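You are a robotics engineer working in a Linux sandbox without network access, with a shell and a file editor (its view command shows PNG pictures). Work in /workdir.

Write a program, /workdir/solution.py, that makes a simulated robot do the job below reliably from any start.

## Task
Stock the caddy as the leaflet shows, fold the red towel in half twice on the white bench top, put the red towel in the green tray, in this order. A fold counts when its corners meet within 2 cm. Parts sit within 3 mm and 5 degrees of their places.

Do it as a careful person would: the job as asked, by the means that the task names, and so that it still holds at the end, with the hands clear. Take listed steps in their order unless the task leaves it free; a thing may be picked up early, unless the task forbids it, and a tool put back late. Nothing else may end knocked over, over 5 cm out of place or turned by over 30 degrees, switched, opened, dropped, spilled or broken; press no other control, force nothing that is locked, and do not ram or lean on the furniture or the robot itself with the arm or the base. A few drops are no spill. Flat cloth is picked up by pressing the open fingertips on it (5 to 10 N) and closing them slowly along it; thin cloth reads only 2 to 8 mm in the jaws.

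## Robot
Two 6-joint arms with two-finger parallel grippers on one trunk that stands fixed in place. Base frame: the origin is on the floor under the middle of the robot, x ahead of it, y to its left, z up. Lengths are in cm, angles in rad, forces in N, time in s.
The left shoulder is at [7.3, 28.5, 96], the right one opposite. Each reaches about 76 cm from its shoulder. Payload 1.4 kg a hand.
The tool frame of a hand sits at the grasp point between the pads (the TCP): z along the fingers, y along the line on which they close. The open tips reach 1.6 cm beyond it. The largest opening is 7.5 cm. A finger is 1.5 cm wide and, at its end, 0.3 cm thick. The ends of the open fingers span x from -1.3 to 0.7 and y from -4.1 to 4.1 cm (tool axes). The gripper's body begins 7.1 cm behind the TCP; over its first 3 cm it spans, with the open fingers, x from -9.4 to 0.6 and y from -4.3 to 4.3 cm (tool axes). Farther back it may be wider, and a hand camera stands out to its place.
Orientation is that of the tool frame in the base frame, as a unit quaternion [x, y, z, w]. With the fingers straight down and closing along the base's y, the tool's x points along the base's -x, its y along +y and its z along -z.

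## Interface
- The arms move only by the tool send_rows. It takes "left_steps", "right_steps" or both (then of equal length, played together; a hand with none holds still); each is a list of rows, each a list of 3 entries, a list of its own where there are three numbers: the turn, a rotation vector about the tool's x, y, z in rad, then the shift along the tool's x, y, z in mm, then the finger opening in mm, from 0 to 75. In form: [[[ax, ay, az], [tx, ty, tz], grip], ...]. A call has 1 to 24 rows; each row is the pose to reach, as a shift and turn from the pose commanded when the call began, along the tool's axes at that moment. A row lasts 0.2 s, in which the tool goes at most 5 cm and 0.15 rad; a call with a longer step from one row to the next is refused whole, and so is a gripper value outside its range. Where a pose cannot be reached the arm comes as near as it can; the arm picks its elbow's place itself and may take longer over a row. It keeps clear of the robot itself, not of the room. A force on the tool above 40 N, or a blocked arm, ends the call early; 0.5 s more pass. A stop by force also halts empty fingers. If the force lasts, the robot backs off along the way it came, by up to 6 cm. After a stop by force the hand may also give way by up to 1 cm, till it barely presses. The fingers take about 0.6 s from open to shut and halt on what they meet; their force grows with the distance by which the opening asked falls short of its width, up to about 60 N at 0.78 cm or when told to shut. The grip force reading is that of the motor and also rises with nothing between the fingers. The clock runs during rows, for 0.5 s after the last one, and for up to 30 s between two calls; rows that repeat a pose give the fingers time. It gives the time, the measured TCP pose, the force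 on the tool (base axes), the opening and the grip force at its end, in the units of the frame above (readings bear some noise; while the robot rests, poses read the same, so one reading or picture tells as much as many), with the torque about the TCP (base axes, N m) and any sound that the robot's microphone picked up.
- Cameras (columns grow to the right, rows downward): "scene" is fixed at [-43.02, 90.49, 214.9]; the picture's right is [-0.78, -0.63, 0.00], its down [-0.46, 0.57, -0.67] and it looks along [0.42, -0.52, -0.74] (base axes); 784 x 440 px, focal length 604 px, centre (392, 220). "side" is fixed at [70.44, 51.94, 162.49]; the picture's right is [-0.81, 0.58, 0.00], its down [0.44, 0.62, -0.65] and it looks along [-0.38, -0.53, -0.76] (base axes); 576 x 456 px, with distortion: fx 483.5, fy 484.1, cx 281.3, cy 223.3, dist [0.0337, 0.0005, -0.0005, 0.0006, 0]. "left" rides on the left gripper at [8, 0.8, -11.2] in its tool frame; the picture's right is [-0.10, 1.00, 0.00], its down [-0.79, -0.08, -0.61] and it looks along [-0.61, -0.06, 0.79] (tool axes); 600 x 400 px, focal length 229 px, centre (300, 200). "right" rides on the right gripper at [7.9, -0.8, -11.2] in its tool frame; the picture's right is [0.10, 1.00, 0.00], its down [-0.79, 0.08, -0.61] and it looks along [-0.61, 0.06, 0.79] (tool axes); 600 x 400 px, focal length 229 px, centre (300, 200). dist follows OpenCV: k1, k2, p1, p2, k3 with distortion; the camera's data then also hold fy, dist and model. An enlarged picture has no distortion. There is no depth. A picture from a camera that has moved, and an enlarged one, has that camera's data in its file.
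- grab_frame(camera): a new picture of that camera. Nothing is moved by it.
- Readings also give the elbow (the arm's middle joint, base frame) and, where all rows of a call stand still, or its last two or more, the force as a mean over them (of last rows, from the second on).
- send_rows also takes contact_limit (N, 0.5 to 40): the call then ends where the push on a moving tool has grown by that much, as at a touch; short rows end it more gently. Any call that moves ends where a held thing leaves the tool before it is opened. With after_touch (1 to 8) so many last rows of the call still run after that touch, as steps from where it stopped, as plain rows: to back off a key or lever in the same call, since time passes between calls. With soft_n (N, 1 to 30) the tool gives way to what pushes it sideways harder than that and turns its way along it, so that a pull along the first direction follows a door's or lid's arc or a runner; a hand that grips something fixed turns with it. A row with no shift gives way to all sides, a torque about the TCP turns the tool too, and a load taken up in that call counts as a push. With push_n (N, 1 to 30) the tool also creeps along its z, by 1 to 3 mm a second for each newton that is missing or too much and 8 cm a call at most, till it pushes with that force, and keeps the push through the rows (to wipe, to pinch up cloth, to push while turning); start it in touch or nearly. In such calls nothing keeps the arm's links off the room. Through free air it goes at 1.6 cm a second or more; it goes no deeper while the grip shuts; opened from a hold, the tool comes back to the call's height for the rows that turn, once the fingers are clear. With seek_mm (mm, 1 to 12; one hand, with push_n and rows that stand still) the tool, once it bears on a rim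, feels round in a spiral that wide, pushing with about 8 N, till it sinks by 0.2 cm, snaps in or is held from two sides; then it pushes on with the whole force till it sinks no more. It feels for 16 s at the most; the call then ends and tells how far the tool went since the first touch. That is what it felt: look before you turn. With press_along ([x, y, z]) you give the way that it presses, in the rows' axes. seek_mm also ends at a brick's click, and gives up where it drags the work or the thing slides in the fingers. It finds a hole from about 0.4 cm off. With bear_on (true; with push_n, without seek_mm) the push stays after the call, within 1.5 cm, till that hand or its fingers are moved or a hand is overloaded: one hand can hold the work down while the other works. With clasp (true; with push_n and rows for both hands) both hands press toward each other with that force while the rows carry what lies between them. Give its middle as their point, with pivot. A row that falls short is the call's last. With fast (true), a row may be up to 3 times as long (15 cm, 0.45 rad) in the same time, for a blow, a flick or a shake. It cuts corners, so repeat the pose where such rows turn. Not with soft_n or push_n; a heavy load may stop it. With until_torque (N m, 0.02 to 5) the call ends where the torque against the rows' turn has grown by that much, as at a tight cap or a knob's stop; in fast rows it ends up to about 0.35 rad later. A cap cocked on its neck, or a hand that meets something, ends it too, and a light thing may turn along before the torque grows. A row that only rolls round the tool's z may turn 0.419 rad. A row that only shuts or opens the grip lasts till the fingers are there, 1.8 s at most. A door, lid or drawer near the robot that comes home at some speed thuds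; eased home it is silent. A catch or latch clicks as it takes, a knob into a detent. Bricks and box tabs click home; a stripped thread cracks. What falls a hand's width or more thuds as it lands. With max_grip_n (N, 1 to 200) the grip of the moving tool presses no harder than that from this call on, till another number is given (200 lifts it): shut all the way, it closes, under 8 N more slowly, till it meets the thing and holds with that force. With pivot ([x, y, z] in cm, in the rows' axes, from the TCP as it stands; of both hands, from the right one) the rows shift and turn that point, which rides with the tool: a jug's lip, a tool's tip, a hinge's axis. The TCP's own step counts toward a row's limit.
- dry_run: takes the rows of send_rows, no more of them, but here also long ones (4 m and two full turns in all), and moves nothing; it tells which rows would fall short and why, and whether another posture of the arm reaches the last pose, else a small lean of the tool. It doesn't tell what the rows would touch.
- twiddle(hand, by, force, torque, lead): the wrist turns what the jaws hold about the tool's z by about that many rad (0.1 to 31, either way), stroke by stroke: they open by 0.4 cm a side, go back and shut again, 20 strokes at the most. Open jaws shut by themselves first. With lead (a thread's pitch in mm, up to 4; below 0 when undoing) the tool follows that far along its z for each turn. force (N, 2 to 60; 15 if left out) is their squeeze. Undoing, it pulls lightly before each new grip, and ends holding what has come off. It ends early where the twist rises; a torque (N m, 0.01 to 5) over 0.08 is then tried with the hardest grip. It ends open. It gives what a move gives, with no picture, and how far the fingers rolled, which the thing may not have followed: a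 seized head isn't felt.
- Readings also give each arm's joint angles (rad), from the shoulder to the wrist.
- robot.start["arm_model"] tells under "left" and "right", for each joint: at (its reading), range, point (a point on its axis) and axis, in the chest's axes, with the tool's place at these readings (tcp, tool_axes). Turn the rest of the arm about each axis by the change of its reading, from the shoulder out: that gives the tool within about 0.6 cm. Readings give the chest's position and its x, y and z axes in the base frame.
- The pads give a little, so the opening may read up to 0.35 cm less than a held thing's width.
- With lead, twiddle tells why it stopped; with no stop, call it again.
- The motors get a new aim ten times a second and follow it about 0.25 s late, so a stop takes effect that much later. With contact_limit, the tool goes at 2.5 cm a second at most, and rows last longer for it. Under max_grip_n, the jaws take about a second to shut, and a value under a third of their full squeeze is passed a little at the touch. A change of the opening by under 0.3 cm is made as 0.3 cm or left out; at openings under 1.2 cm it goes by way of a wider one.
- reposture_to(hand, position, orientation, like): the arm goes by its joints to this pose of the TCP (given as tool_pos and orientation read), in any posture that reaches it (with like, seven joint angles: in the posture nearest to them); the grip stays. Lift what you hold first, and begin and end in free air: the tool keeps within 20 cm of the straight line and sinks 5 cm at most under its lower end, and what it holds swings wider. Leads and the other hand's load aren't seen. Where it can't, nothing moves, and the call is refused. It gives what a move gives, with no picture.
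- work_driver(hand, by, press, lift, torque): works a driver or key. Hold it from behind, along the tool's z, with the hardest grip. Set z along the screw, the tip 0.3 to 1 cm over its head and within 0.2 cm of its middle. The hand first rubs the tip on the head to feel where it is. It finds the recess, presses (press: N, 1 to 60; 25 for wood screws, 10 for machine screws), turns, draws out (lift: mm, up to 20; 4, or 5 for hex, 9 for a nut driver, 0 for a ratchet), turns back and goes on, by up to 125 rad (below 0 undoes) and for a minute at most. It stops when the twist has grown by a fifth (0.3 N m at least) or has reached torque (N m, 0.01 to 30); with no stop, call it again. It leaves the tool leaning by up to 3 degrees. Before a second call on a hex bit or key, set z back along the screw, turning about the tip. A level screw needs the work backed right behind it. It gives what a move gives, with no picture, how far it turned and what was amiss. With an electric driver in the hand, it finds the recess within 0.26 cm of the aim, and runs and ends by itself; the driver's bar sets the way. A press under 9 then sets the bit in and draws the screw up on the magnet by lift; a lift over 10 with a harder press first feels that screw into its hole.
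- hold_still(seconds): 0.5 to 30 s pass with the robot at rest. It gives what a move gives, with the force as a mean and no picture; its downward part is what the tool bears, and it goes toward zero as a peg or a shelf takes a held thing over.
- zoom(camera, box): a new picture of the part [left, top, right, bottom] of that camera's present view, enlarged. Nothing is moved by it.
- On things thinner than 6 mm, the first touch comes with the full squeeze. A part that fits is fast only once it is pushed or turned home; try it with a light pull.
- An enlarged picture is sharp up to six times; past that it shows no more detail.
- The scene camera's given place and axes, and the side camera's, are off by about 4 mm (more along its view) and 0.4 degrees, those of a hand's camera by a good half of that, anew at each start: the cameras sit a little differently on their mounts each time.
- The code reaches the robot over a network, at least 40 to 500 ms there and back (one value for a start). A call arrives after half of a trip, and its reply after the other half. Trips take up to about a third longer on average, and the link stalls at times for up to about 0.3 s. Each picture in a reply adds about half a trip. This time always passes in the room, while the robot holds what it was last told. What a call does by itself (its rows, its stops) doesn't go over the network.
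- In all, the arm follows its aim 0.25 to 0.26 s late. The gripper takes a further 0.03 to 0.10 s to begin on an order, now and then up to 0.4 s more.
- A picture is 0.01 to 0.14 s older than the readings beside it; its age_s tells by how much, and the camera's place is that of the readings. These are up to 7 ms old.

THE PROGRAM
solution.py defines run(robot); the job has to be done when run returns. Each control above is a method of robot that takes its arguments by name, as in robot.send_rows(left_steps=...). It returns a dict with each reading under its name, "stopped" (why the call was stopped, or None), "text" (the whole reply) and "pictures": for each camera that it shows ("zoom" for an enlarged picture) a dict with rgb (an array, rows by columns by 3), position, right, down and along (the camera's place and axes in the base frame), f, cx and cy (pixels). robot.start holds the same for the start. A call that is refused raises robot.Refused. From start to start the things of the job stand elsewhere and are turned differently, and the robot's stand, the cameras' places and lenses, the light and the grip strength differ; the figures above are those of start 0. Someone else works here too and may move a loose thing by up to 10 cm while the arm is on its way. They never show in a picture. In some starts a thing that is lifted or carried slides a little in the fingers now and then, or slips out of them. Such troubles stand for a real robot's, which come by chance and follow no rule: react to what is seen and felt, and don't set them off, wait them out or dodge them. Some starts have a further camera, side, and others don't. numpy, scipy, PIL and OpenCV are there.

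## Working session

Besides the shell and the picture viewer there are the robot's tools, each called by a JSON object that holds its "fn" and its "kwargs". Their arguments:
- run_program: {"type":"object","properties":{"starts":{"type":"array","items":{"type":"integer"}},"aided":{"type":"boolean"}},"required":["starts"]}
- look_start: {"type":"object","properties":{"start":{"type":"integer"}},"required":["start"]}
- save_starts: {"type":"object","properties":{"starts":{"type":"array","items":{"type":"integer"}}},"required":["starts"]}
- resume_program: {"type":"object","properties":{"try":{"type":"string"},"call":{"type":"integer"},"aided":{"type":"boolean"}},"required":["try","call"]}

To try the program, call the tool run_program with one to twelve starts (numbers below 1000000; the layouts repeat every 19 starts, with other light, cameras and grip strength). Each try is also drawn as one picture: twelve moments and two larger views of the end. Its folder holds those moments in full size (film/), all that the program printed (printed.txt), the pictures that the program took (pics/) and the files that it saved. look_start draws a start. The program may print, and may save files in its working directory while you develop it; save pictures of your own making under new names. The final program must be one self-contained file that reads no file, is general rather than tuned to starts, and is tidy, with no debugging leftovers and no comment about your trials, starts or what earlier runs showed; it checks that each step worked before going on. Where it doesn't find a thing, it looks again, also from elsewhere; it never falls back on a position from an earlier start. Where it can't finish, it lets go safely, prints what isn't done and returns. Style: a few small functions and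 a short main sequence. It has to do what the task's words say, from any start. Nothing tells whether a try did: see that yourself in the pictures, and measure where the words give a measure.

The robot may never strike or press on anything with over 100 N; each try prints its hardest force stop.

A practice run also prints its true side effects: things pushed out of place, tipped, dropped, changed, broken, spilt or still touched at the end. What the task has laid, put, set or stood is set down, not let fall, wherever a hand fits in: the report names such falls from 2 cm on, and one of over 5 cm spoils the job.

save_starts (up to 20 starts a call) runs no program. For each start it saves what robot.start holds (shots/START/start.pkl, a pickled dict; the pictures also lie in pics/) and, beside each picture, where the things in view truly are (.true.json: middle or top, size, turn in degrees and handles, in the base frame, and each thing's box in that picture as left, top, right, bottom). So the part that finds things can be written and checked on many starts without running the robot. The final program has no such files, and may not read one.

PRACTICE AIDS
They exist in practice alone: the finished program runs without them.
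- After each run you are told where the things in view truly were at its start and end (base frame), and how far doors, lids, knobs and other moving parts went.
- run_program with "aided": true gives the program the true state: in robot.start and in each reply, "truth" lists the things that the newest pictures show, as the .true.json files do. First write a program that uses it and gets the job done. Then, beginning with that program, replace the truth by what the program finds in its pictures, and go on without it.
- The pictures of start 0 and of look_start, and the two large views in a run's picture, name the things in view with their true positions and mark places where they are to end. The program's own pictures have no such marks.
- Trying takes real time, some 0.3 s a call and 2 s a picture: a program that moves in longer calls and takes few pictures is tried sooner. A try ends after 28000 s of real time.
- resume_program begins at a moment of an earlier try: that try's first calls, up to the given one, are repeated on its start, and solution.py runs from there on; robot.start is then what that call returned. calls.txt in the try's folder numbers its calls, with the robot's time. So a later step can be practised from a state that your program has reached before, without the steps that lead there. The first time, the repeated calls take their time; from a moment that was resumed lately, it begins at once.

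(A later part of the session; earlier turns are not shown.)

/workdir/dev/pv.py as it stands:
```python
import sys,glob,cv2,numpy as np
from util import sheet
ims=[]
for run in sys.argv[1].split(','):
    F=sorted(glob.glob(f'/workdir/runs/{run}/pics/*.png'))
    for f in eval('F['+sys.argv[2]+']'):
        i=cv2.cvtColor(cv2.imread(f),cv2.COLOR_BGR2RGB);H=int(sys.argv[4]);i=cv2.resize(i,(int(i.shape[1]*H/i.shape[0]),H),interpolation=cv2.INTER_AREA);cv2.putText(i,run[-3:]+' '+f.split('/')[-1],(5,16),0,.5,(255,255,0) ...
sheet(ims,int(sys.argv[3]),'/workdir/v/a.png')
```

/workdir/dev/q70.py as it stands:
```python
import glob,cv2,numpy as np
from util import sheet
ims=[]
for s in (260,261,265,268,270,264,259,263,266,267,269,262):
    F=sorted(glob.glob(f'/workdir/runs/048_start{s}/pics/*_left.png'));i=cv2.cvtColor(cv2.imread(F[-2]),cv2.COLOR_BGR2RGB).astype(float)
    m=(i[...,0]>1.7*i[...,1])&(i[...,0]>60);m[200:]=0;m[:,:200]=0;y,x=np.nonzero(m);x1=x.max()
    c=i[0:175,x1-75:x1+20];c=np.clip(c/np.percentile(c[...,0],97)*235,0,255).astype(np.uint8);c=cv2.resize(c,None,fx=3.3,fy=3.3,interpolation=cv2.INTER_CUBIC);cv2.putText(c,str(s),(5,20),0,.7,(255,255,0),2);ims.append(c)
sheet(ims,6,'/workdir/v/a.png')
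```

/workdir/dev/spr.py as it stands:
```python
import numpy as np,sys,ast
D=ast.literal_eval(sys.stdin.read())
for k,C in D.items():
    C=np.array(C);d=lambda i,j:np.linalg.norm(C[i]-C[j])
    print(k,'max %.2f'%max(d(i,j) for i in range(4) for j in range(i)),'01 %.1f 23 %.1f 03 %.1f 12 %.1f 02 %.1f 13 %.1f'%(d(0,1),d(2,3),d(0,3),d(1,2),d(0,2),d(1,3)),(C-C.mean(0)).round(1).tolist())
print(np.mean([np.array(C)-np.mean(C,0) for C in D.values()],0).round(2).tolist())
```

{"fn": "run_program", "kwargs": {"starts": [271,272,273,274,275,276,277,278,279,280,281,282]}}

```text
start 271: the program ran to its end; ended at 574 s after 378 calls; force stops 0; side effects: none; picture: runs/049_start271/film.png
truly, at the start (base frame, cm): signal horn middle [38.7, -37.9, 80.2], turned -164.0 degrees; sun lotion bottle middle [38.5, -25.9, 80.0], turned 5.0 degrees; sting spray can middle [44.7, -14.1, 79.4], turned 69.0 degrees; lesson wax block middle [30.8, -43.3, 76.7], turned 36.0 degrees; lesson wax block middle [35.2, -52.4, 76.7], turned 139.0 degrees; face zinc stick middle [49.6, -49.6, 77.5], turned -108.0 degrees; face zinc stick middle [33.3, -15.6, 77.5], turned -74.0 degrees; face zinc stick middle [27.7, -24.2, 77.5], turned 27.0 degrees; face zinc stick middle [32.7, -25.5, 77.5], turned 79.0 degrees; red towel middle [43.8, 1.0, 75.9], its own corners [[32.8, 6.3, 74.3], [47.3, 5.9, 74.3], [58.4, -0.4, 76.7], [34.2, -13.5, 74.3]], 35% lying open; white bench top top [61.6, 7.0, 74.0], turned -90.0 degrees; green tray top [44.6, 43.0, 74.4], turned -90.0 degrees; lesson caddy middle [53.1, -30.5, 75.5], turned -90.0 degrees
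truly, at the end (base frame, cm): signal horn middle [59.2, -23.4, 81.0], turned -94.0 degrees; sun lotion bottle middle [59.1, -30.6, 80.8], turned -6.0 degrees; sting spray can middle [59.1, -37.4, 80.2], turned 39.0 degrees; lesson wax block middle [52.9, -25.6, 77.5], turned -90.0 degrees; lesson wax block middle [52.8, -35.4, 77.5], turned 90.0 degrees; face zinc stick middle [47.0, -22.5, 78.3], turned -28.0 degrees; face zinc stick middle [47.1, -27.9, 78.3], turned -53.0 degrees; face zinc stick middle [47.2, -33.1, 78.3], turned 25.0 degrees; face zinc stick middle [47.2, -38.5, 78.3], turned 59.0 degrees; red towel middle [44.5, 43.7, 75.6], its own corners [[34.9, 49.7, 74.7], [34.2, 50.9, 75.5], [34.2, 50.7, 76.0], [35.5, 51.1, 76.5]], 26% lying open; white bench top top [61.6, 7.0, 74.0], turned -90.0 degrees; green tray top [44.6, 43.0, 74.4], turned -90.0 degrees; green tray middle [44.6, 43.0, 76.0], turned -90.0 degrees; lesson caddy middle [53.1, -30.5, 75.5], turned -90.0 degrees
Done: the caddy is stocked and the towel lies folded in the tray.

start 272: the program ran to its end; ended at 474 s after 365 calls; force stops 0; side effects: none; picture: runs/049_start272/film.png
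truly, at the start (base frame, cm): signal horn middle [52.7, -9.4, 80.2], turned 132.0 degrees; sun lotion bottle middle [33.6, -32.4, 80.0], turned -128.0 degrees; sting spray can middle [33.2, -19.5, 79.4], turned -104.0 degrees; lesson wax block middle [36.1, -45.8, 76.7], turned -162.0 degrees; lesson wax block middle [24.0, -39.0, 76.7], turned -158.0 degrees; face zinc stick middle [24.5, -21.3, 77.5], turned 66.0 degrees; face zinc stick middle [50.5, -49.9, 77.5], turned 69.0 degrees; face zinc stick middle [27.6, -53.3, 77.5], turned -46.0 degrees; face zinc stick middle [37.5, -13.0, 77.5], turned 162.0 degrees; red towel middle [42.2, 9.2, 76.0], its own corners [[30.9, 12.8, 74.3], [45.1, 14.2, 74.3], [56.7, 9.8, 76.4], [34.5, -5.5, 74.3]], 34% lying open; white bench top top [56.6, 7.0, 74.0], turned -90.0 degrees; green tray top [39.6, 43.0, 74.4], turned -90.0 degrees; lesson caddy middle [48.1, -30.5, 75.5], turned -90.0 degrees
truly, at the end (base frame, cm): signal horn middle [54.0, -23.5, 81.0], turned 172.0 degrees; sun lotion bottle middle [54.2, -30.5, 80.8], turned -128.0 degrees; sting spray can middle [54.2, -37.4, 80.2], turned -134.0 degrees; lesson wax block middle [47.9, -25.6, 77.5], turned 90.0 degrees; lesson wax block middle [47.9, -35.6, 77.5], turned 90.0 degrees; face zinc stick middle [42.2, -22.3, 78.3], turned 56.0 degrees; face zinc stick middle [42.1, -27.7, 78.3], turned 149.0 degrees; face zinc stick middle [42.1, -33.3, 78.3], turned 55.0 degrees; face zinc stick middle [42.2, -38.6, 78.3], turned 122.0 degrees; red towel middle [39.7, 44.2, 75.6], its own corners [[31.0, 51.4, 74.7], [30.0, 52.1, 75.3], [30.1, 52.1, 76.2], [31.4, 52.3, 76.6]], 26% lying open; white bench top top [56.6, 7.0, 74.0], turned -90.0 degrees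; green tray top [39.6, 43.0, 74.4], turned -90.0 degrees; green tray middle [39.6, 43.0, 76.0], turned -90.0 degrees; lesson caddy middle [48.1, -30.5, 75.5], turned -90.0 degrees
Done: the caddy is stocked and the towel lies folded in the tray.

start 273: the program ran to its end; ended at 622 s after 432 calls; force stops 0; side effects: none; picture: runs/049_start273/film.png
truly, at the start (base frame, cm): signal horn middle [27.5, -32.1, 80.2], turned -82.0 degrees; sun lotion bottle middle [25.0, -56.0, 80.0], turned 168.0 degrees; sting spray can middle [32.9, -12.7, 79.4], turned 54.0 degrees; lesson wax block middle [43.5, -47.1, 76.7], turned 180.0 degrees; lesson wax block middle [29.0, -45.0, 76.7], turned -90.0 degrees; face zinc stick middle [38.2, -56.7, 77.5], turned -64.0 degrees; face zinc stick middle [42.7, -10.5, 77.5], turned 8.0 degrees; face zinc stick middle [32.9, -36.7, 77.5], turned -6.0 degrees; face zinc stick middle [34.0, -31.5, 77.5], turned -72.0 degrees; red towel middle [37.6, 8.1, 75.9], its own corners [[25.4, 10.2, 74.3], [39.5, 13.5, 74.3], [51.8, 11.1, 76.9], [32.7, -7.9, 74.3]], 35% lying open; white bench top top [56.6, 7.0, 74.0], turned -90.0 degrees; green tray top [39.6, 43.0, 74.4], turned -90.0 degrees; lesson caddy middle [48.1, -30.5, 75.5], turned -90.0 degrees
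truly, at the end (base frame, cm): signal horn middle [54.2, -23.5, 81.0], turned -61.0 degrees; sun lotion bottle middle [54.2, -30.4, 80.8], turned -102.0 degrees; sting spray can middle [54.2, -37.4, 80.2], turned 14.0 degrees; lesson wax block middle [47.9, -25.5, 77.5], turned -90.0 degrees; lesson wax block middle [48.0, -35.4, 77.5], turned -90.0 degrees; face zinc stick middle [42.2, -22.4, 78.3], turned 86.0 degrees; face zinc stick middle [42.1, -27.7, 78.3], turned 27.0 degrees; face zinc stick middle [42.2, -33.1, 78.3], turned 54.0 degrees; face zinc stick middle [42.2, -38.7, 78.3], turned -123.0 degrees; red towel middle [38.8, 44.0, 75.6], its own corners [[29.4, 50.0, 74.7], [28.4, 50.7, 75.3], [28.3, 50.6, 76.0], [29.7, 50.9, 76.5]], 26% lying open; white bench top top [56.6, 7.0, 74.0], turned -90.0 degrees; green tray top [39.6, 43.0, 74.4], turned -90.0 degrees; green tray middle [39.6, 43.0, 76.0], turned -90.0 degrees; lesson caddy middle [48.1, -30.5, 75.5], turned -90.0 degrees
Done: the caddy is stocked and the towel lies folded in the tray.

start 274: the program ran to its end; ended at 571 s after 422 calls; force stops 0; side effects: none; picture: runs/049_start274/film.png
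truly, at the start (base frame, cm): signal horn middle [29.0, -46.8, 80.2], turned -169.0 degrees; sun lotion bottle middle [36.5, -45.5, 80.0], turned 46.0 degrees; sting spray can middle [38.5, -36.2, 79.4], turned -96.0 degrees; lesson wax block middle [36.0, -61.1, 76.7], turned 97.0 degrees; lesson wax block middle [56.2, -54.5, 76.7], turned -160.0 degrees; face zinc stick middle [38.1, -23.6, 77.5], turned -130.0 degrees; face zinc stick middle [29.3, -53.4, 77.5], turned 11.0 degrees; face zinc stick middle [30.0, -27.1, 77.5], turned 126.0 degrees; face zinc stick middle [31.9, -14.2, 77.5], turned -94.0 degrees; red towel middle [50.1, -4.3, 75.9], its own corners [[38.0, -3.3, 74.3], [52.2, 0.7, 74.3], [64.5, -1.6, 76.3], [44.6, -19.4, 74.3]], 34% lying open; white bench top top [61.6, 2.0, 74.0], turned -90.0 degrees; green tray top [44.6, 38.0, 74.4], turned -90.0 degrees; lesson caddy middle [53.1, -35.5, 75.5], turned -90.0 degrees
truly, at the end (base frame, cm): signal horn middle [59.2, -28.4, 81.0], turned -59.0 degrees; sun lotion bottle middle [59.2, -35.4, 80.8], turned 68.0 degrees; sting spray can middle [59.2, -42.6, 80.2], turned -91.0 degrees; lesson wax block middle [52.9, -30.5, 77.5], turned -90.0 degrees; lesson wax block middle [53.0, -40.6, 77.5], turned 90.0 degrees; face zinc stick middle [47.2, -27.3, 78.3], turned -91.0 degrees; face zinc stick middle [47.2, -32.7, 78.3], turned 111.0 degrees; face zinc stick middle [47.0, -38.3, 78.3], turned 25.0 degrees; face zinc stick middle [47.2, -43.5, 78.3], turned -144.0 degrees; red towel middle [44.1, 38.4, 75.6], its own corners [[35.3, 46.2, 74.7], [34.9, 47.0, 75.6], [35.1, 46.7, 76.1], [36.5, 46.7, 76.5]], 26% lying open; white bench top top [61.6, 2.0, 74.0], turned -90.0 degrees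; green tray top [44.6, 38.0, 74.4], turned -90.0 degrees; green tray middle [44.6, 38.0, 76.0], turned -90.0 degrees; lesson caddy middle [53.1, -35.5, 75.5], turned -90.0 degrees
Done: the caddy is stocked and the towel lies folded in the tray.

start 275: the program ran to its end; ended at 588 s after 427 calls; force stops 0; side effects: none; picture: runs/049_start275/film.png
truly, at the start (base frame, cm): signal horn middle [38.7, -54.1, 80.2], turned -73.0 degrees; sun lotion bottle middle [44.3, -31.6, 80.0], turned -82.0 degrees; sting spray can middle [50.0, -12.8, 79.4], turned 165.0 degrees; lesson wax block middle [41.9, -38.0, 76.7], turned 168.0 degrees; lesson wax block middle [31.9, -51.6, 76.7], turned 93.0 degrees; face zinc stick middle [36.2, -12.0, 77.5], turned -86.0 degrees; face zinc stick middle [34.7, -39.4, 77.5], turned 97.0 degrees; face zinc stick middle [35.2, -21.0, 77.5], turned -105.0 degrees; face zinc stick middle [44.3, -44.9, 77.5], turned 17.0 degrees; red towel middle [56.5, 1.9, 75.9], its own corners [[45.3, 7.5, 74.3], [59.9, 6.4, 74.3], [71.1, -0.8, 76.7], [46.1, -11.1, 74.9]], 34% lying open; white bench top top [66.6, 7.0, 74.0], turned -90.0 degrees; green tray top [49.6, 43.0, 74.4], turned -90.0 degrees; lesson caddy middle [58.1, -30.5, 75.5], turned -90.0 degrees
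truly, at the end (base frame, cm): signal horn middle [64.0, -23.4, 81.0], turned -83.0 degrees; sun lotion bottle middle [64.0, -30.5, 80.8], turned -82.0 degrees; sting spray can middle [64.2, -37.4, 80.2], turned 136.0 degrees; lesson wax block middle [58.0, -25.6, 77.5], turned -90.0 degrees; lesson wax block middle [58.0, -35.6, 77.5], turned -90.0 degrees; face zinc stick middle [52.2, -22.3, 78.3], turned -66.0 degrees; face zinc stick middle [52.1, -27.7, 78.3], turned 167.0 degrees; face zinc stick middle [52.2, -33.1, 78.3], turned -75.0 degrees; face zinc stick middle [52.2, -38.5, 78.3], turned 27.0 degrees; red towel middle [48.9, 43.8, 75.6], its own corners [[39.6, 50.6, 74.7], [39.0, 51.3, 75.6], [39.0, 51.3, 76.2], [40.1, 51.3, 76.7]], 26% lying open; white bench top top [66.6, 7.0, 74.0], turned -90.0 degrees; green tray top [49.6, 43.0, 74.4], turned -90.0 degrees; green tray middle [49.6, 43.0, 76.0], turned -90.0 degrees; lesson caddy middle [58.1, -30.5, 75.5], turned -90.0 degrees
Done: the caddy is stocked and the towel lies folded in the tray.

start 276: the program ran to its end; ended at 640 s after 403 calls; force stops 0; side effects: none; picture: runs/049_start276/film.png
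truly, at the start (base frame, cm): signal horn middle [28.8, -60.0, 80.2], turned 28.0 degrees; sun lotion bottle middle [52.1, -59.4, 80.0], turned -19.0 degrees; sting spray can middle [50.1, -20.1, 79.4], turned 22.0 degrees; lesson wax block middle [38.3, -58.1, 76.7], turned 125.0 degrees; lesson wax block middle [40.2, -19.9, 76.7], turned -178.0 degrees; face zinc stick middle [39.7, -37.2, 77.5], turned -103.0 degrees; face zinc stick middle [30.4, -12.8, 77.5], turned 3.0 degrees; face zinc stick middle [37.6, -25.9, 77.5], turned 154.0 degrees; face zinc stick middle [29.7, -37.1, 77.5], turned -138.0 degrees; red towel middle [44.1, 6.2, 75.9], its own corners [[32.1, 8.4, 74.3], [46.2, 11.6, 74.3], [58.4, 8.9, 76.7], [38.8, -9.6, 74.3]], 34% lying open; white bench top top [61.6, 2.0, 74.0], turned -90.0 degrees; green tray top [44.6, 38.0, 74.4], turned -90.0 degrees; lesson caddy middle [53.1, -35.5, 75.5], turned -90.0 degrees; green tray middle [44.6, 38.0, 76.0], turned -90.0 degrees
truly, at the end (base frame, cm): signal horn middle [59.2, -28.6, 81.0], turned 53.0 degrees; sun lotion bottle middle [59.0, -35.6, 80.8], turned -19.0 degrees; sting spray can middle [59.2, -42.5, 80.2], turned 2.0 degrees; lesson wax block middle [52.9, -30.6, 77.5], turned -90.0 degrees; lesson wax block middle [53.0, -40.5, 77.5], turned 90.0 degrees; face zinc stick middle [47.2, -27.3, 78.3], turned -43.0 degrees; face zinc stick middle [47.1, -32.7, 78.3], turned 13.0 degrees; face zinc stick middle [47.2, -38.3, 78.3], turned 74.0 degrees; face zinc stick middle [47.1, -43.6, 78.3], turned -118.0 degrees; red towel middle [44.3, 38.6, 75.6], its own corners [[35.2, 45.5, 74.7], [34.3, 46.0, 75.3], [34.3, 46.1, 76.0], [35.6, 46.1, 76.6]], 26% lying open; white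 bench top top [61.6, 2.0, 74.0], turned -90.0 degrees; green tray top [44.6, 38.0, 74.4], turned -90.0 degrees; green tray middle [44.6, 38.0, 76.0], turned -90.0 degrees; lesson caddy middle [53.1, -35.5, 75.5], turned -90.0 degrees
Done: the caddy is stocked and the towel lies folded in the tray.

start 277: the program ran to its end; ended at 568 s after 418 calls; force stops 0; side effects: none; picture: runs/049_start277/film.png
truly, at the start (base frame, cm): signal horn middle [51.3, -61.4, 80.2], turned 124.0 degrees; sun lotion bottle middle [44.9, -54.1, 80.0], turned -95.0 degrees; sting spray can middle [38.9, -37.5, 79.4], turned -65.0 degrees; lesson wax block middle [30.8, -56.2, 76.7], turned 23.0 degrees; lesson wax block middle [31.0, -40.0, 76.7], turned 87.0 degrees; face zinc stick middle [31.1, -29.6, 77.5], turned 55.0 degrees; face zinc stick middle [37.1, -17.5, 77.5], turned -105.0 degrees; face zinc stick middle [35.8, -45.1, 77.5], turned -19.0 degrees; face zinc stick middle [33.7, -10.9, 77.5], turned 12.0 degrees; red towel middle [45.1, 5.7, 75.9], its own corners [[33.2, 9.0, 74.3], [47.9, 10.5, 74.3], [59.9, 5.8, 76.2], [37.1, -9.3, 74.3]], 35% lying open; white bench top top [61.6, 2.0, 74.0], turned -90.0 degrees; green tray top [44.6, 38.0, 74.4], turned -90.0 degrees; lesson caddy middle [53.1, -35.5, 75.5], turned -90.0 degrees
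truly, at the end (base frame, cm): signal horn middle [59.1, -28.5, 81.0], turned 154.0 degrees; sun lotion bottle middle [59.2, -35.4, 80.8], turned -75.0 degrees; sting spray can middle [59.2, -42.6, 80.2], turned -68.0 degrees; lesson wax block middle [53.0, -30.4, 77.5], turned -90.0 degrees; lesson wax block middle [53.0, -40.6, 77.5], turned -90.0 degrees; face zinc stick middle [47.2, -27.4, 78.3], turned 105.0 degrees; face zinc stick middle [47.2, -32.7, 78.3], turned -75.0 degrees; face zinc stick middle [47.2, -38.3, 78.3], turned -59.0 degrees; face zinc stick middle [47.2, -43.5, 78.3], turned -47.0 degrees; red towel middle [43.9, 38.8, 75.6], its own corners [[35.3, 45.9, 74.7], [34.5, 46.6, 75.3], [33.3, 45.9, 75.8], [34.7, 46.2, 76.4]], 27% lying open; white bench top top [61.6, 2.0, 74.0], turned -90.0 degrees; green tray top [44.6, 38.0, 74.4], turned -90.0 degrees; green tray middle [44.6, 38.0, 76.0], turned -90.0 degrees; lesson caddy middle [53.1, -35.5, 75.5], turned -90.0 degrees
Done: the caddy is stocked and the towel lies folded in the tray.

start 278: the program ran to its end; ended at 616 s after 451 calls; force stops 0; side effects: none; picture: runs/049_start278/film.png
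truly, at the start (base frame, cm): signal horn middle [42.2, -22.7, 80.2], turned -140.0 degrees; sun lotion bottle middle [35.0, -12.1, 80.0], turned -17.0 degrees; sting spray can middle [42.6, -30.6, 79.4], turned -157.0 degrees; lesson wax block middle [45.6, -51.7, 76.7], turned 0.0 degrees; lesson wax block middle [40.3, -58.3, 76.7], turned -18.0 degrees; face zinc stick middle [35.9, -35.8, 77.5], turned -29.0 degrees; face zinc stick middle [35.3, -28.2, 77.5], turned 68.0 degrees; face zinc stick middle [50.8, -46.2, 77.5], turned 177.0 degrees; face zinc stick middle [37.1, -48.0, 77.5], turned -131.0 degrees; red towel middle [45.8, 10.5, 75.9], its own corners [[37.5, 19.6, 74.3], [50.9, 14.3, 74.5], [59.2, 3.1, 76.4], [32.0, -0.1, 74.3]], 37% lying open; white bench top top [66.6, 7.0, 74.0], turned -90.0 degrees; green tray top [49.6, 43.0, 74.4], turned -90.0 degrees; lesson caddy middle [58.1, -30.5, 75.5], turned -90.0 degrees
truly, at the end (base frame, cm): signal horn middle [64.0, -23.5, 81.0], turned 169.0 degrees; sun lotion bottle middle [64.2, -30.6, 80.8], turned -48.0 degrees; sting spray can middle [64.2, -37.5, 80.2], turned -178.0 degrees; lesson wax block middle [57.8, -25.4, 77.5], turned -90.0 degrees; lesson wax block middle [57.9, -35.4, 77.5], turned -90.0 degrees; face zinc stick middle [52.1, -22.4, 78.3], turned 31.0 degrees; face zinc stick middle [52.2, -27.8, 78.3], turned 117.0 degrees; face zinc stick middle [52.2, -33.2, 78.3], turned 137.0 degrees; face zinc stick middle [52.1, -38.7, 78.3], turned -111.0 degrees; red towel middle [50.0, 43.6, 75.6], its own corners [[41.5, 50.7, 74.7], [40.3, 51.6, 75.2], [40.9, 51.7, 76.2], [41.4, 51.7, 76.7]], 27% lying open; white bench top top [66.6, 7.0, 74.0], turned -90.0 degrees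; green tray top [49.6, 43.0, 74.4], turned -90.0 degrees; green tray middle [49.6, 43.0, 76.0], turned -90.0 degrees; lesson caddy middle [58.1, -30.5, 75.5], turned -90.0 degrees
Done: the caddy is stocked and the towel lies folded in the tray.

start 279: the program ran to its end; ended at 803 s after 485 calls; force stops 0; side effects: none; picture: runs/049_start279/film.png
truly, at the start (base frame, cm): signal horn middle [28.4, -21.9, 80.2], turned 80.0 degrees; sun lotion bottle middle [40.6, -50.0, 80.0], turned 112.0 degrees; sting spray can middle [23.3, -49.1, 79.4], turned 105.0 degrees; lesson wax block middle [32.1, -54.2, 76.7], turned -138.0 degrees; lesson wax block middle [33.5, -30.5, 76.7], turned -112.0 degrees; face zinc stick middle [34.5, -19.9, 77.5], turned -171.0 degrees; face zinc stick middle [34.4, -43.9, 77.5], turned -170.0 degrees; face zinc stick middle [49.9, -11.2, 77.5], turned 149.0 degrees; face zinc stick middle [33.0, -13.4, 77.5], turned -106.0 degrees; red towel middle [43.4, 8.2, 75.9], its own corners [[35.5, 17.6, 74.3], [48.5, 12.0, 74.4], [56.2, 0.2, 77.5], [28.7, -2.1, 74.3]], 37% lying open; white bench top top [56.6, 7.0, 74.0], turned -90.0 degrees; green tray top [39.6, 43.0, 74.4], turned -90.0 degrees; lesson caddy middle [48.1, -30.5, 75.5], turned -90.0 degrees
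truly, at the end (base frame, cm): signal horn middle [54.2, -23.4, 81.0], turned 90.0 degrees; sun lotion bottle middle [54.2, -30.6, 80.8], turned 142.0 degrees; sting spray can middle [54.2, -37.5, 80.2], turned 178.0 degrees; lesson wax block middle [48.0, -25.6, 77.5], turned 90.0 degrees; lesson wax block middle [47.9, -35.5, 77.5], turned 91.0 degrees; face zinc stick middle [42.2, -22.3, 78.3], turned -141.0 degrees; face zinc stick middle [42.1, -27.7, 78.3], turned -90.0 degrees; face zinc stick middle [42.2, -33.2, 78.3], turned 180.0 degrees; face zinc stick middle [42.2, -38.6, 78.3], turned -146.0 degrees; red towel middle [39.4, 43.5, 75.7], its own corners [[30.3, 50.5, 74.7], [29.8, 51.5, 75.0], [28.6, 49.5, 75.8], [30.2, 49.6, 76.4]], 27% lying open; white bench top top [56.6, 7.0, 74.0], turned -90.0 degrees; green tray top [39.6, 43.0, 74.4], turned -90.0 degrees; green tray middle [39.6, 43.0, 76.0], turned -90.0 degrees; lesson caddy middle [48.1, -30.5, 75.5], turned -90.0 degrees
Done: the caddy is stocked and the towel lies folded in the tray.

start 280: the program ran to its end; ended at 674 s after 413 calls; force stops 0; side effects: none; picture: runs/049_start280/film.png
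truly, at the start (base frame, cm): signal horn middle [43.3, -12.6, 80.2], turned -166.0 degrees; sun lotion bottle middle [63.1, -47.1, 80.0], turned -152.0 degrees; sting spray can middle [32.6, -24.3, 79.4], turned -164.0 degrees; lesson wax block middle [37.0, -44.2, 76.7], turned 133.0 degrees; lesson wax block middle [43.4, -34.7, 76.7], turned -57.0 degrees; face zinc stick middle [39.0, -52.4, 77.5], turned 159.0 degrees; face zinc stick middle [43.8, -57.8, 77.5], turned -163.0 degrees; face zinc stick middle [36.6, -15.2, 77.5], turned 141.0 degrees; face zinc stick middle [38.9, -26.7, 77.5], turned -63.0 degrees; red towel middle [49.7, 10.8, 75.9], its own corners [[39.4, 17.3, 74.3], [53.8, 15.2, 74.3], [64.1, 7.6, 76.7], [38.7, -1.4, 74.3]], 34% lying open; white bench top top [66.6, 7.0, 74.0], turned -90.0 degrees; green tray top [49.6, 43.0, 74.4], turned -90.0 degrees; lesson caddy middle [58.1, -30.5, 75.5], turned -90.0 degrees
truly, at the end (base frame, cm): signal horn middle [64.2, -23.6, 81.0], turned 133.0 degrees; sun lotion bottle middle [64.2, -30.6, 80.8], turned -133.0 degrees; sting spray can middle [64.2, -37.4, 80.2], turned 156.0 degrees; lesson wax block middle [58.0, -25.6, 77.5], turned -90.0 degrees; lesson wax block middle [58.0, -35.4, 77.5], turned -90.0 degrees; face zinc stick middle [52.2, -22.3, 78.3], turned -121.0 degrees; face zinc stick middle [52.2, -27.8, 78.3], turned -124.0 degrees; face zinc stick middle [52.2, -33.1, 78.3], turned 162.0 degrees; face zinc stick middle [52.1, -38.7, 78.3], turned -85.0 degrees; red towel middle [48.9, 43.6, 75.6], its own corners [[39.5, 49.5, 74.7], [39.1, 50.9, 75.3], [38.8, 51.0, 76.1], [40.2, 51.4, 76.4]], 26% lying open; white bench top top [66.6, 7.0, 74.0], turned -90.0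 degrees; green tray top [49.6, 43.0, 74.4], turned -90.0 degrees; green tray middle [49.6, 43.0, 76.0], turned -90.0 degrees; lesson caddy middle [58.1, -30.5, 75.5], turned -90.0 degrees
Done: the caddy is stocked and the towel lies folded in the tray.

start 281: the program ran to its end; ended at 731 s after 448 calls; force stops 0; side effects: none; picture: runs/049_start281/film.png
truly, at the start (base frame, cm): signal horn middle [57.0, -63.2, 80.2], turned -17.0 degrees; sun lotion bottle middle [35.2, -32.7, 80.0], turned -14.0 degrees; sting spray can middle [35.6, -14.5, 79.4], turned 152.0 degrees; lesson wax block middle [36.3, -60.8, 76.7], turned 34.0 degrees; lesson wax block middle [36.0, -50.8, 76.7], turned 144.0 degrees; face zinc stick middle [39.8, -26.4, 77.5], turned 78.0 degrees; face zinc stick middle [45.7, -47.6, 77.5], turned -92.0 degrees; face zinc stick middle [54.3, -21.0, 77.5], turned 85.0 degrees; face zinc stick middle [38.8, -39.4, 77.5], turned 140.0 degrees; red towel middle [53.0, 1.1, 75.9], its own corners [[43.6, 9.2, 74.3], [57.8, 4.8, 74.5], [66.7, -5.2, 76.5], [40.0, -9.5, 74.3]], 36% lying open; white bench top top [66.6, -3.0, 74.0], turned -90.0 degrees; green tray top [49.6, 33.0, 74.4], turned -90.0 degrees; lesson caddy middle [58.1, -40.5, 75.5], turned -90.0 degrees; green tray middle [49.6, 33.0, 76.0], turned -90.0 degrees
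truly, at the end (base frame, cm): signal horn middle [64.2, -33.4, 81.0], turned -26.0 degrees; sun lotion bottle middle [64.2, -40.4, 80.8], turned -23.0 degrees; sting spray can middle [64.2, -47.4, 80.2], turned 102.0 degrees; lesson wax block middle [57.9, -35.4, 77.5], turned 90.0 degrees; lesson wax block middle [57.9, -45.6, 77.5], turned -90.0 degrees; face zinc stick middle [52.2, -32.3, 78.3], turned 118.0 degrees; face zinc stick middle [52.2, -37.7, 78.3], turned -22.0 degrees; face zinc stick middle [52.2, -43.3, 78.3], turned 5.0 degrees; face zinc stick middle [52.0, -48.6, 78.3], turned 140.0 degrees; red towel middle [49.9, 33.2, 75.6], its own corners [[41.0, 40.6, 74.7], [40.2, 41.0, 75.4], [40.5, 41.2, 76.2], [41.5, 41.2, 76.7]], 26% lying open; white bench top top [66.6, -3.0, 74.0], turned -90.0 degrees; green tray top [49.6, 33.0, 74.4], turned -90.0 degrees; green tray middle [49.6, 33.0, 76.0], turned -90.0 degrees; lesson caddy middle [58.1, -40.5, 75.5], turned -90.0 degrees
Done: the caddy is stocked and the towel lies folded in the tray.

start 282: the program ran to its end; ended at 675 s after 401 calls; force stops 0; side effects: none; picture: runs/049_start282/film.png
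truly, at the start (base frame, cm): signal horn middle [51.3, -45.5, 80.2], turned 0.0 degrees; sun lotion bottle middle [32.7, -38.0, 80.0], turned -171.0 degrees; sting spray can middle [26.2, -16.4, 79.4], turned 91.0 degrees; lesson wax block middle [27.7, -54.2, 76.7], turned 116.0 degrees; lesson wax block middle [43.6, -16.1, 76.7], turned -176.0 degrees; face zinc stick middle [27.1, -33.9, 77.5], turned -180.0 degrees; face zinc stick middle [35.8, -52.7, 77.5], turned -111.0 degrees; face zinc stick middle [41.2, -47.2, 77.5], turned -166.0 degrees; face zinc stick middle [33.7, -16.4, 77.5], turned 13.0 degrees; red towel middle [36.2, 9.1, 75.9], its own corners [[24.1, 11.3, 74.3], [38.2, 14.6, 74.3], [50.6, 11.7, 76.8], [30.8, -6.9, 74.3]], 35% lying open; white bench top top [56.6, 7.0, 74.0], turned -90.0 degrees; green tray top [39.6, 43.0, 74.4], turned -90.0 degrees; lesson caddy middle [48.1, -30.5, 75.5], turned -90.0 degrees
truly, at the end (base frame, cm): signal horn middle [54.1, -23.4, 81.0], turned 80.0 degrees; sun lotion bottle middle [54.2, -30.5, 80.8], turned -151.0 degrees; sting spray can middle [54.2, -37.5, 80.2], turned 31.0 degrees; lesson wax block middle [47.9, -25.5, 77.5], turned -90.0 degrees; lesson wax block middle [48.0, -35.4, 77.5], turned 90.0 degrees; face zinc stick middle [42.0, -22.3, 78.3], turned -80.0 degrees; face zinc stick middle [42.0, -27.8, 78.3], turned -20.0 degrees; face zinc stick middle [42.2, -33.1, 78.3], turned -86.0 degrees; face zinc stick middle [42.2, -38.5, 78.3], turned -27.0 degrees; red towel middle [39.3, 43.6, 75.7], its own corners [[30.2, 51.0, 74.7], [29.7, 51.7, 75.4], [29.8, 51.2, 75.9], [30.5, 50.8, 76.5]], 26% lying open; white bench top top [56.6, 7.0, 74.0], turned -90.0 degrees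; green tray top [39.6, 43.0, 74.4], turned -90.0 degrees; green tray middle [39.6, 43.0, 76.0], turned -90.0 degrees; lesson caddy middle [48.1, -30.5, 75.5], turned -90.0 degrees
Done: the caddy is stocked and the towel lies folded in the tray.
```

```bash
cd /workdir; cat > dev/d049.txt <<'E'
{271:[[34.9,49.7],[34.2,50.9],[34.2,50.7],[35.5,51.1]],272:[[31.0,51.4],[30.0,52.1],[30.1,52.1],[31.4,52.3]],273:[[29.4,50.0],[28.4,50.7],[28.3,50.6],[29.7,50.9]],274:[[35.3,46.2],[34.9,47.0],[35.1,46.7],[36.5,46.7]],275:[[39.6,50.6],[39.0,51.3],[39.0,51.3],[40.1,51.3]],276:[[35.2,45.5],[34.3,46.0],[34.3,46.1],[35.6,46.1]],277:[[35.3,45.9],[34.5,46.6],[33.3,45.9],[34.7,46.2]],278:[[41.5,50.7],[40.3,51.6],[40.9,51.7],[41.4,51.7]],279:[[30.3,50.5],[29.8,51.5],[28.6,49.5],[30.2,49.6]],280:[[39.5,49.5],[39.1,50.9],[38.8,51.0],[40.2,51.4]],281:[[41.0,40.6],[40.2,41.0],[40.5,41.2],[41.5,41.2]],282:[[30.2,51.0],[29.7,51.7],[29.8,51.2],[30.5,50.8]]}
E
python3 dev/spr.py < dev/d049.txt; cd dev; python3 pv.py 049_start279 "-30:" 6 220; cp ../v/a.png ../v/a279.png; sed -i 's/(260,261,265,268,270,264,259,263,266,267,269,262)/(277,279,280,274,271,278,272,273,275,276,281,282)/; s/048_/049_/' q70.py; python3 q70.py
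```

```text
271 max 1.52 01 1.4 23 1.4 03 1.5 12 0.2 02 1.2 13 1.3 [[0.2, -0.9], [-0.5, 0.3], [-0.5, 0.1], [0.8, 0.5]]
272 max 1.41 01 1.2 23 1.3 03 1.0 12 0.1 02 1.1 13 1.4 [[0.4, -0.6], [-0.6, 0.1], [-0.5, 0.1], [0.8, 0.3]]
273 max 1.43 01 1.2 23 1.4 03 0.9 12 0.1 02 1.3 13 1.3 [[0.4, -0.6], [-0.6, 0.1], [-0.6, 0.0], [0.8, 0.3]]
274 max 1.63 01 0.9 23 1.4 03 1.3 12 0.4 02 0.5 13 1.6 [[-0.1, -0.5], [-0.5, 0.3], [-0.3, 0.0], [1.1, 0.0]]
275 max 1.10 01 0.9 23 1.1 03 0.9 12 0.0 02 0.9 13 1.1 [[0.2, -0.5], [-0.4, 0.2], [-0.4, 0.2], [0.7, 0.2]]
276 max 1.30 01 1.0 23 1.3 03 0.7 12 0.1 02 1.1 13 1.3 [[0.4, -0.4], [-0.6, 0.1], [-0.6, 0.2], [0.8, 0.2]]
277 max 2.00 01 1.1 23 1.4 03 0.7 12 1.4 02 2.0 13 0.4 [[0.8, -0.3], [0.0, 0.4], [-1.2, -0.3], [0.2, 0.0]]
278 max 1.50 01 1.5 23 0.5 03 1.0 12 0.6 02 1.2 13 1.1 [[0.5, -0.7], [-0.7, 0.2], [-0.1, 0.3], [0.4, 0.3]]
279 max 2.33 01 1.1 23 1.6 03 0.9 12 2.3 02 2.0 13 1.9 [[0.6, 0.2], [0.1, 1.2], [-1.1, -0.8], [0.5, -0.7]]
280 max 2.02 01 1.5 23 1.5 03 2.0 12 0.3 02 1.7 13 1.2 [[0.1, -1.2], [-0.3, 0.2], [-0.6, 0.3], [0.8, 0.7]]
281 max 1.32 01 0.9 23 1.0 03 0.8 12 0.4 02 0.8 13 1.3 [[0.2, -0.4], [-0.6, 0.0], [-0.3, 0.2], [0.7, 0.2]]
282 max 1.20 01 0.9 23 0.8 03 0.4 12 0.5 02 0.4 13 1.2 [[0.1, -0.2], [-0.4, 0.5], [-0.2, 0.0], [0.4, -0.4]]
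[[0.31, -0.5], [-0.42, 0.31], [-0.55, 0.04], [0.65, 0.15]]
```

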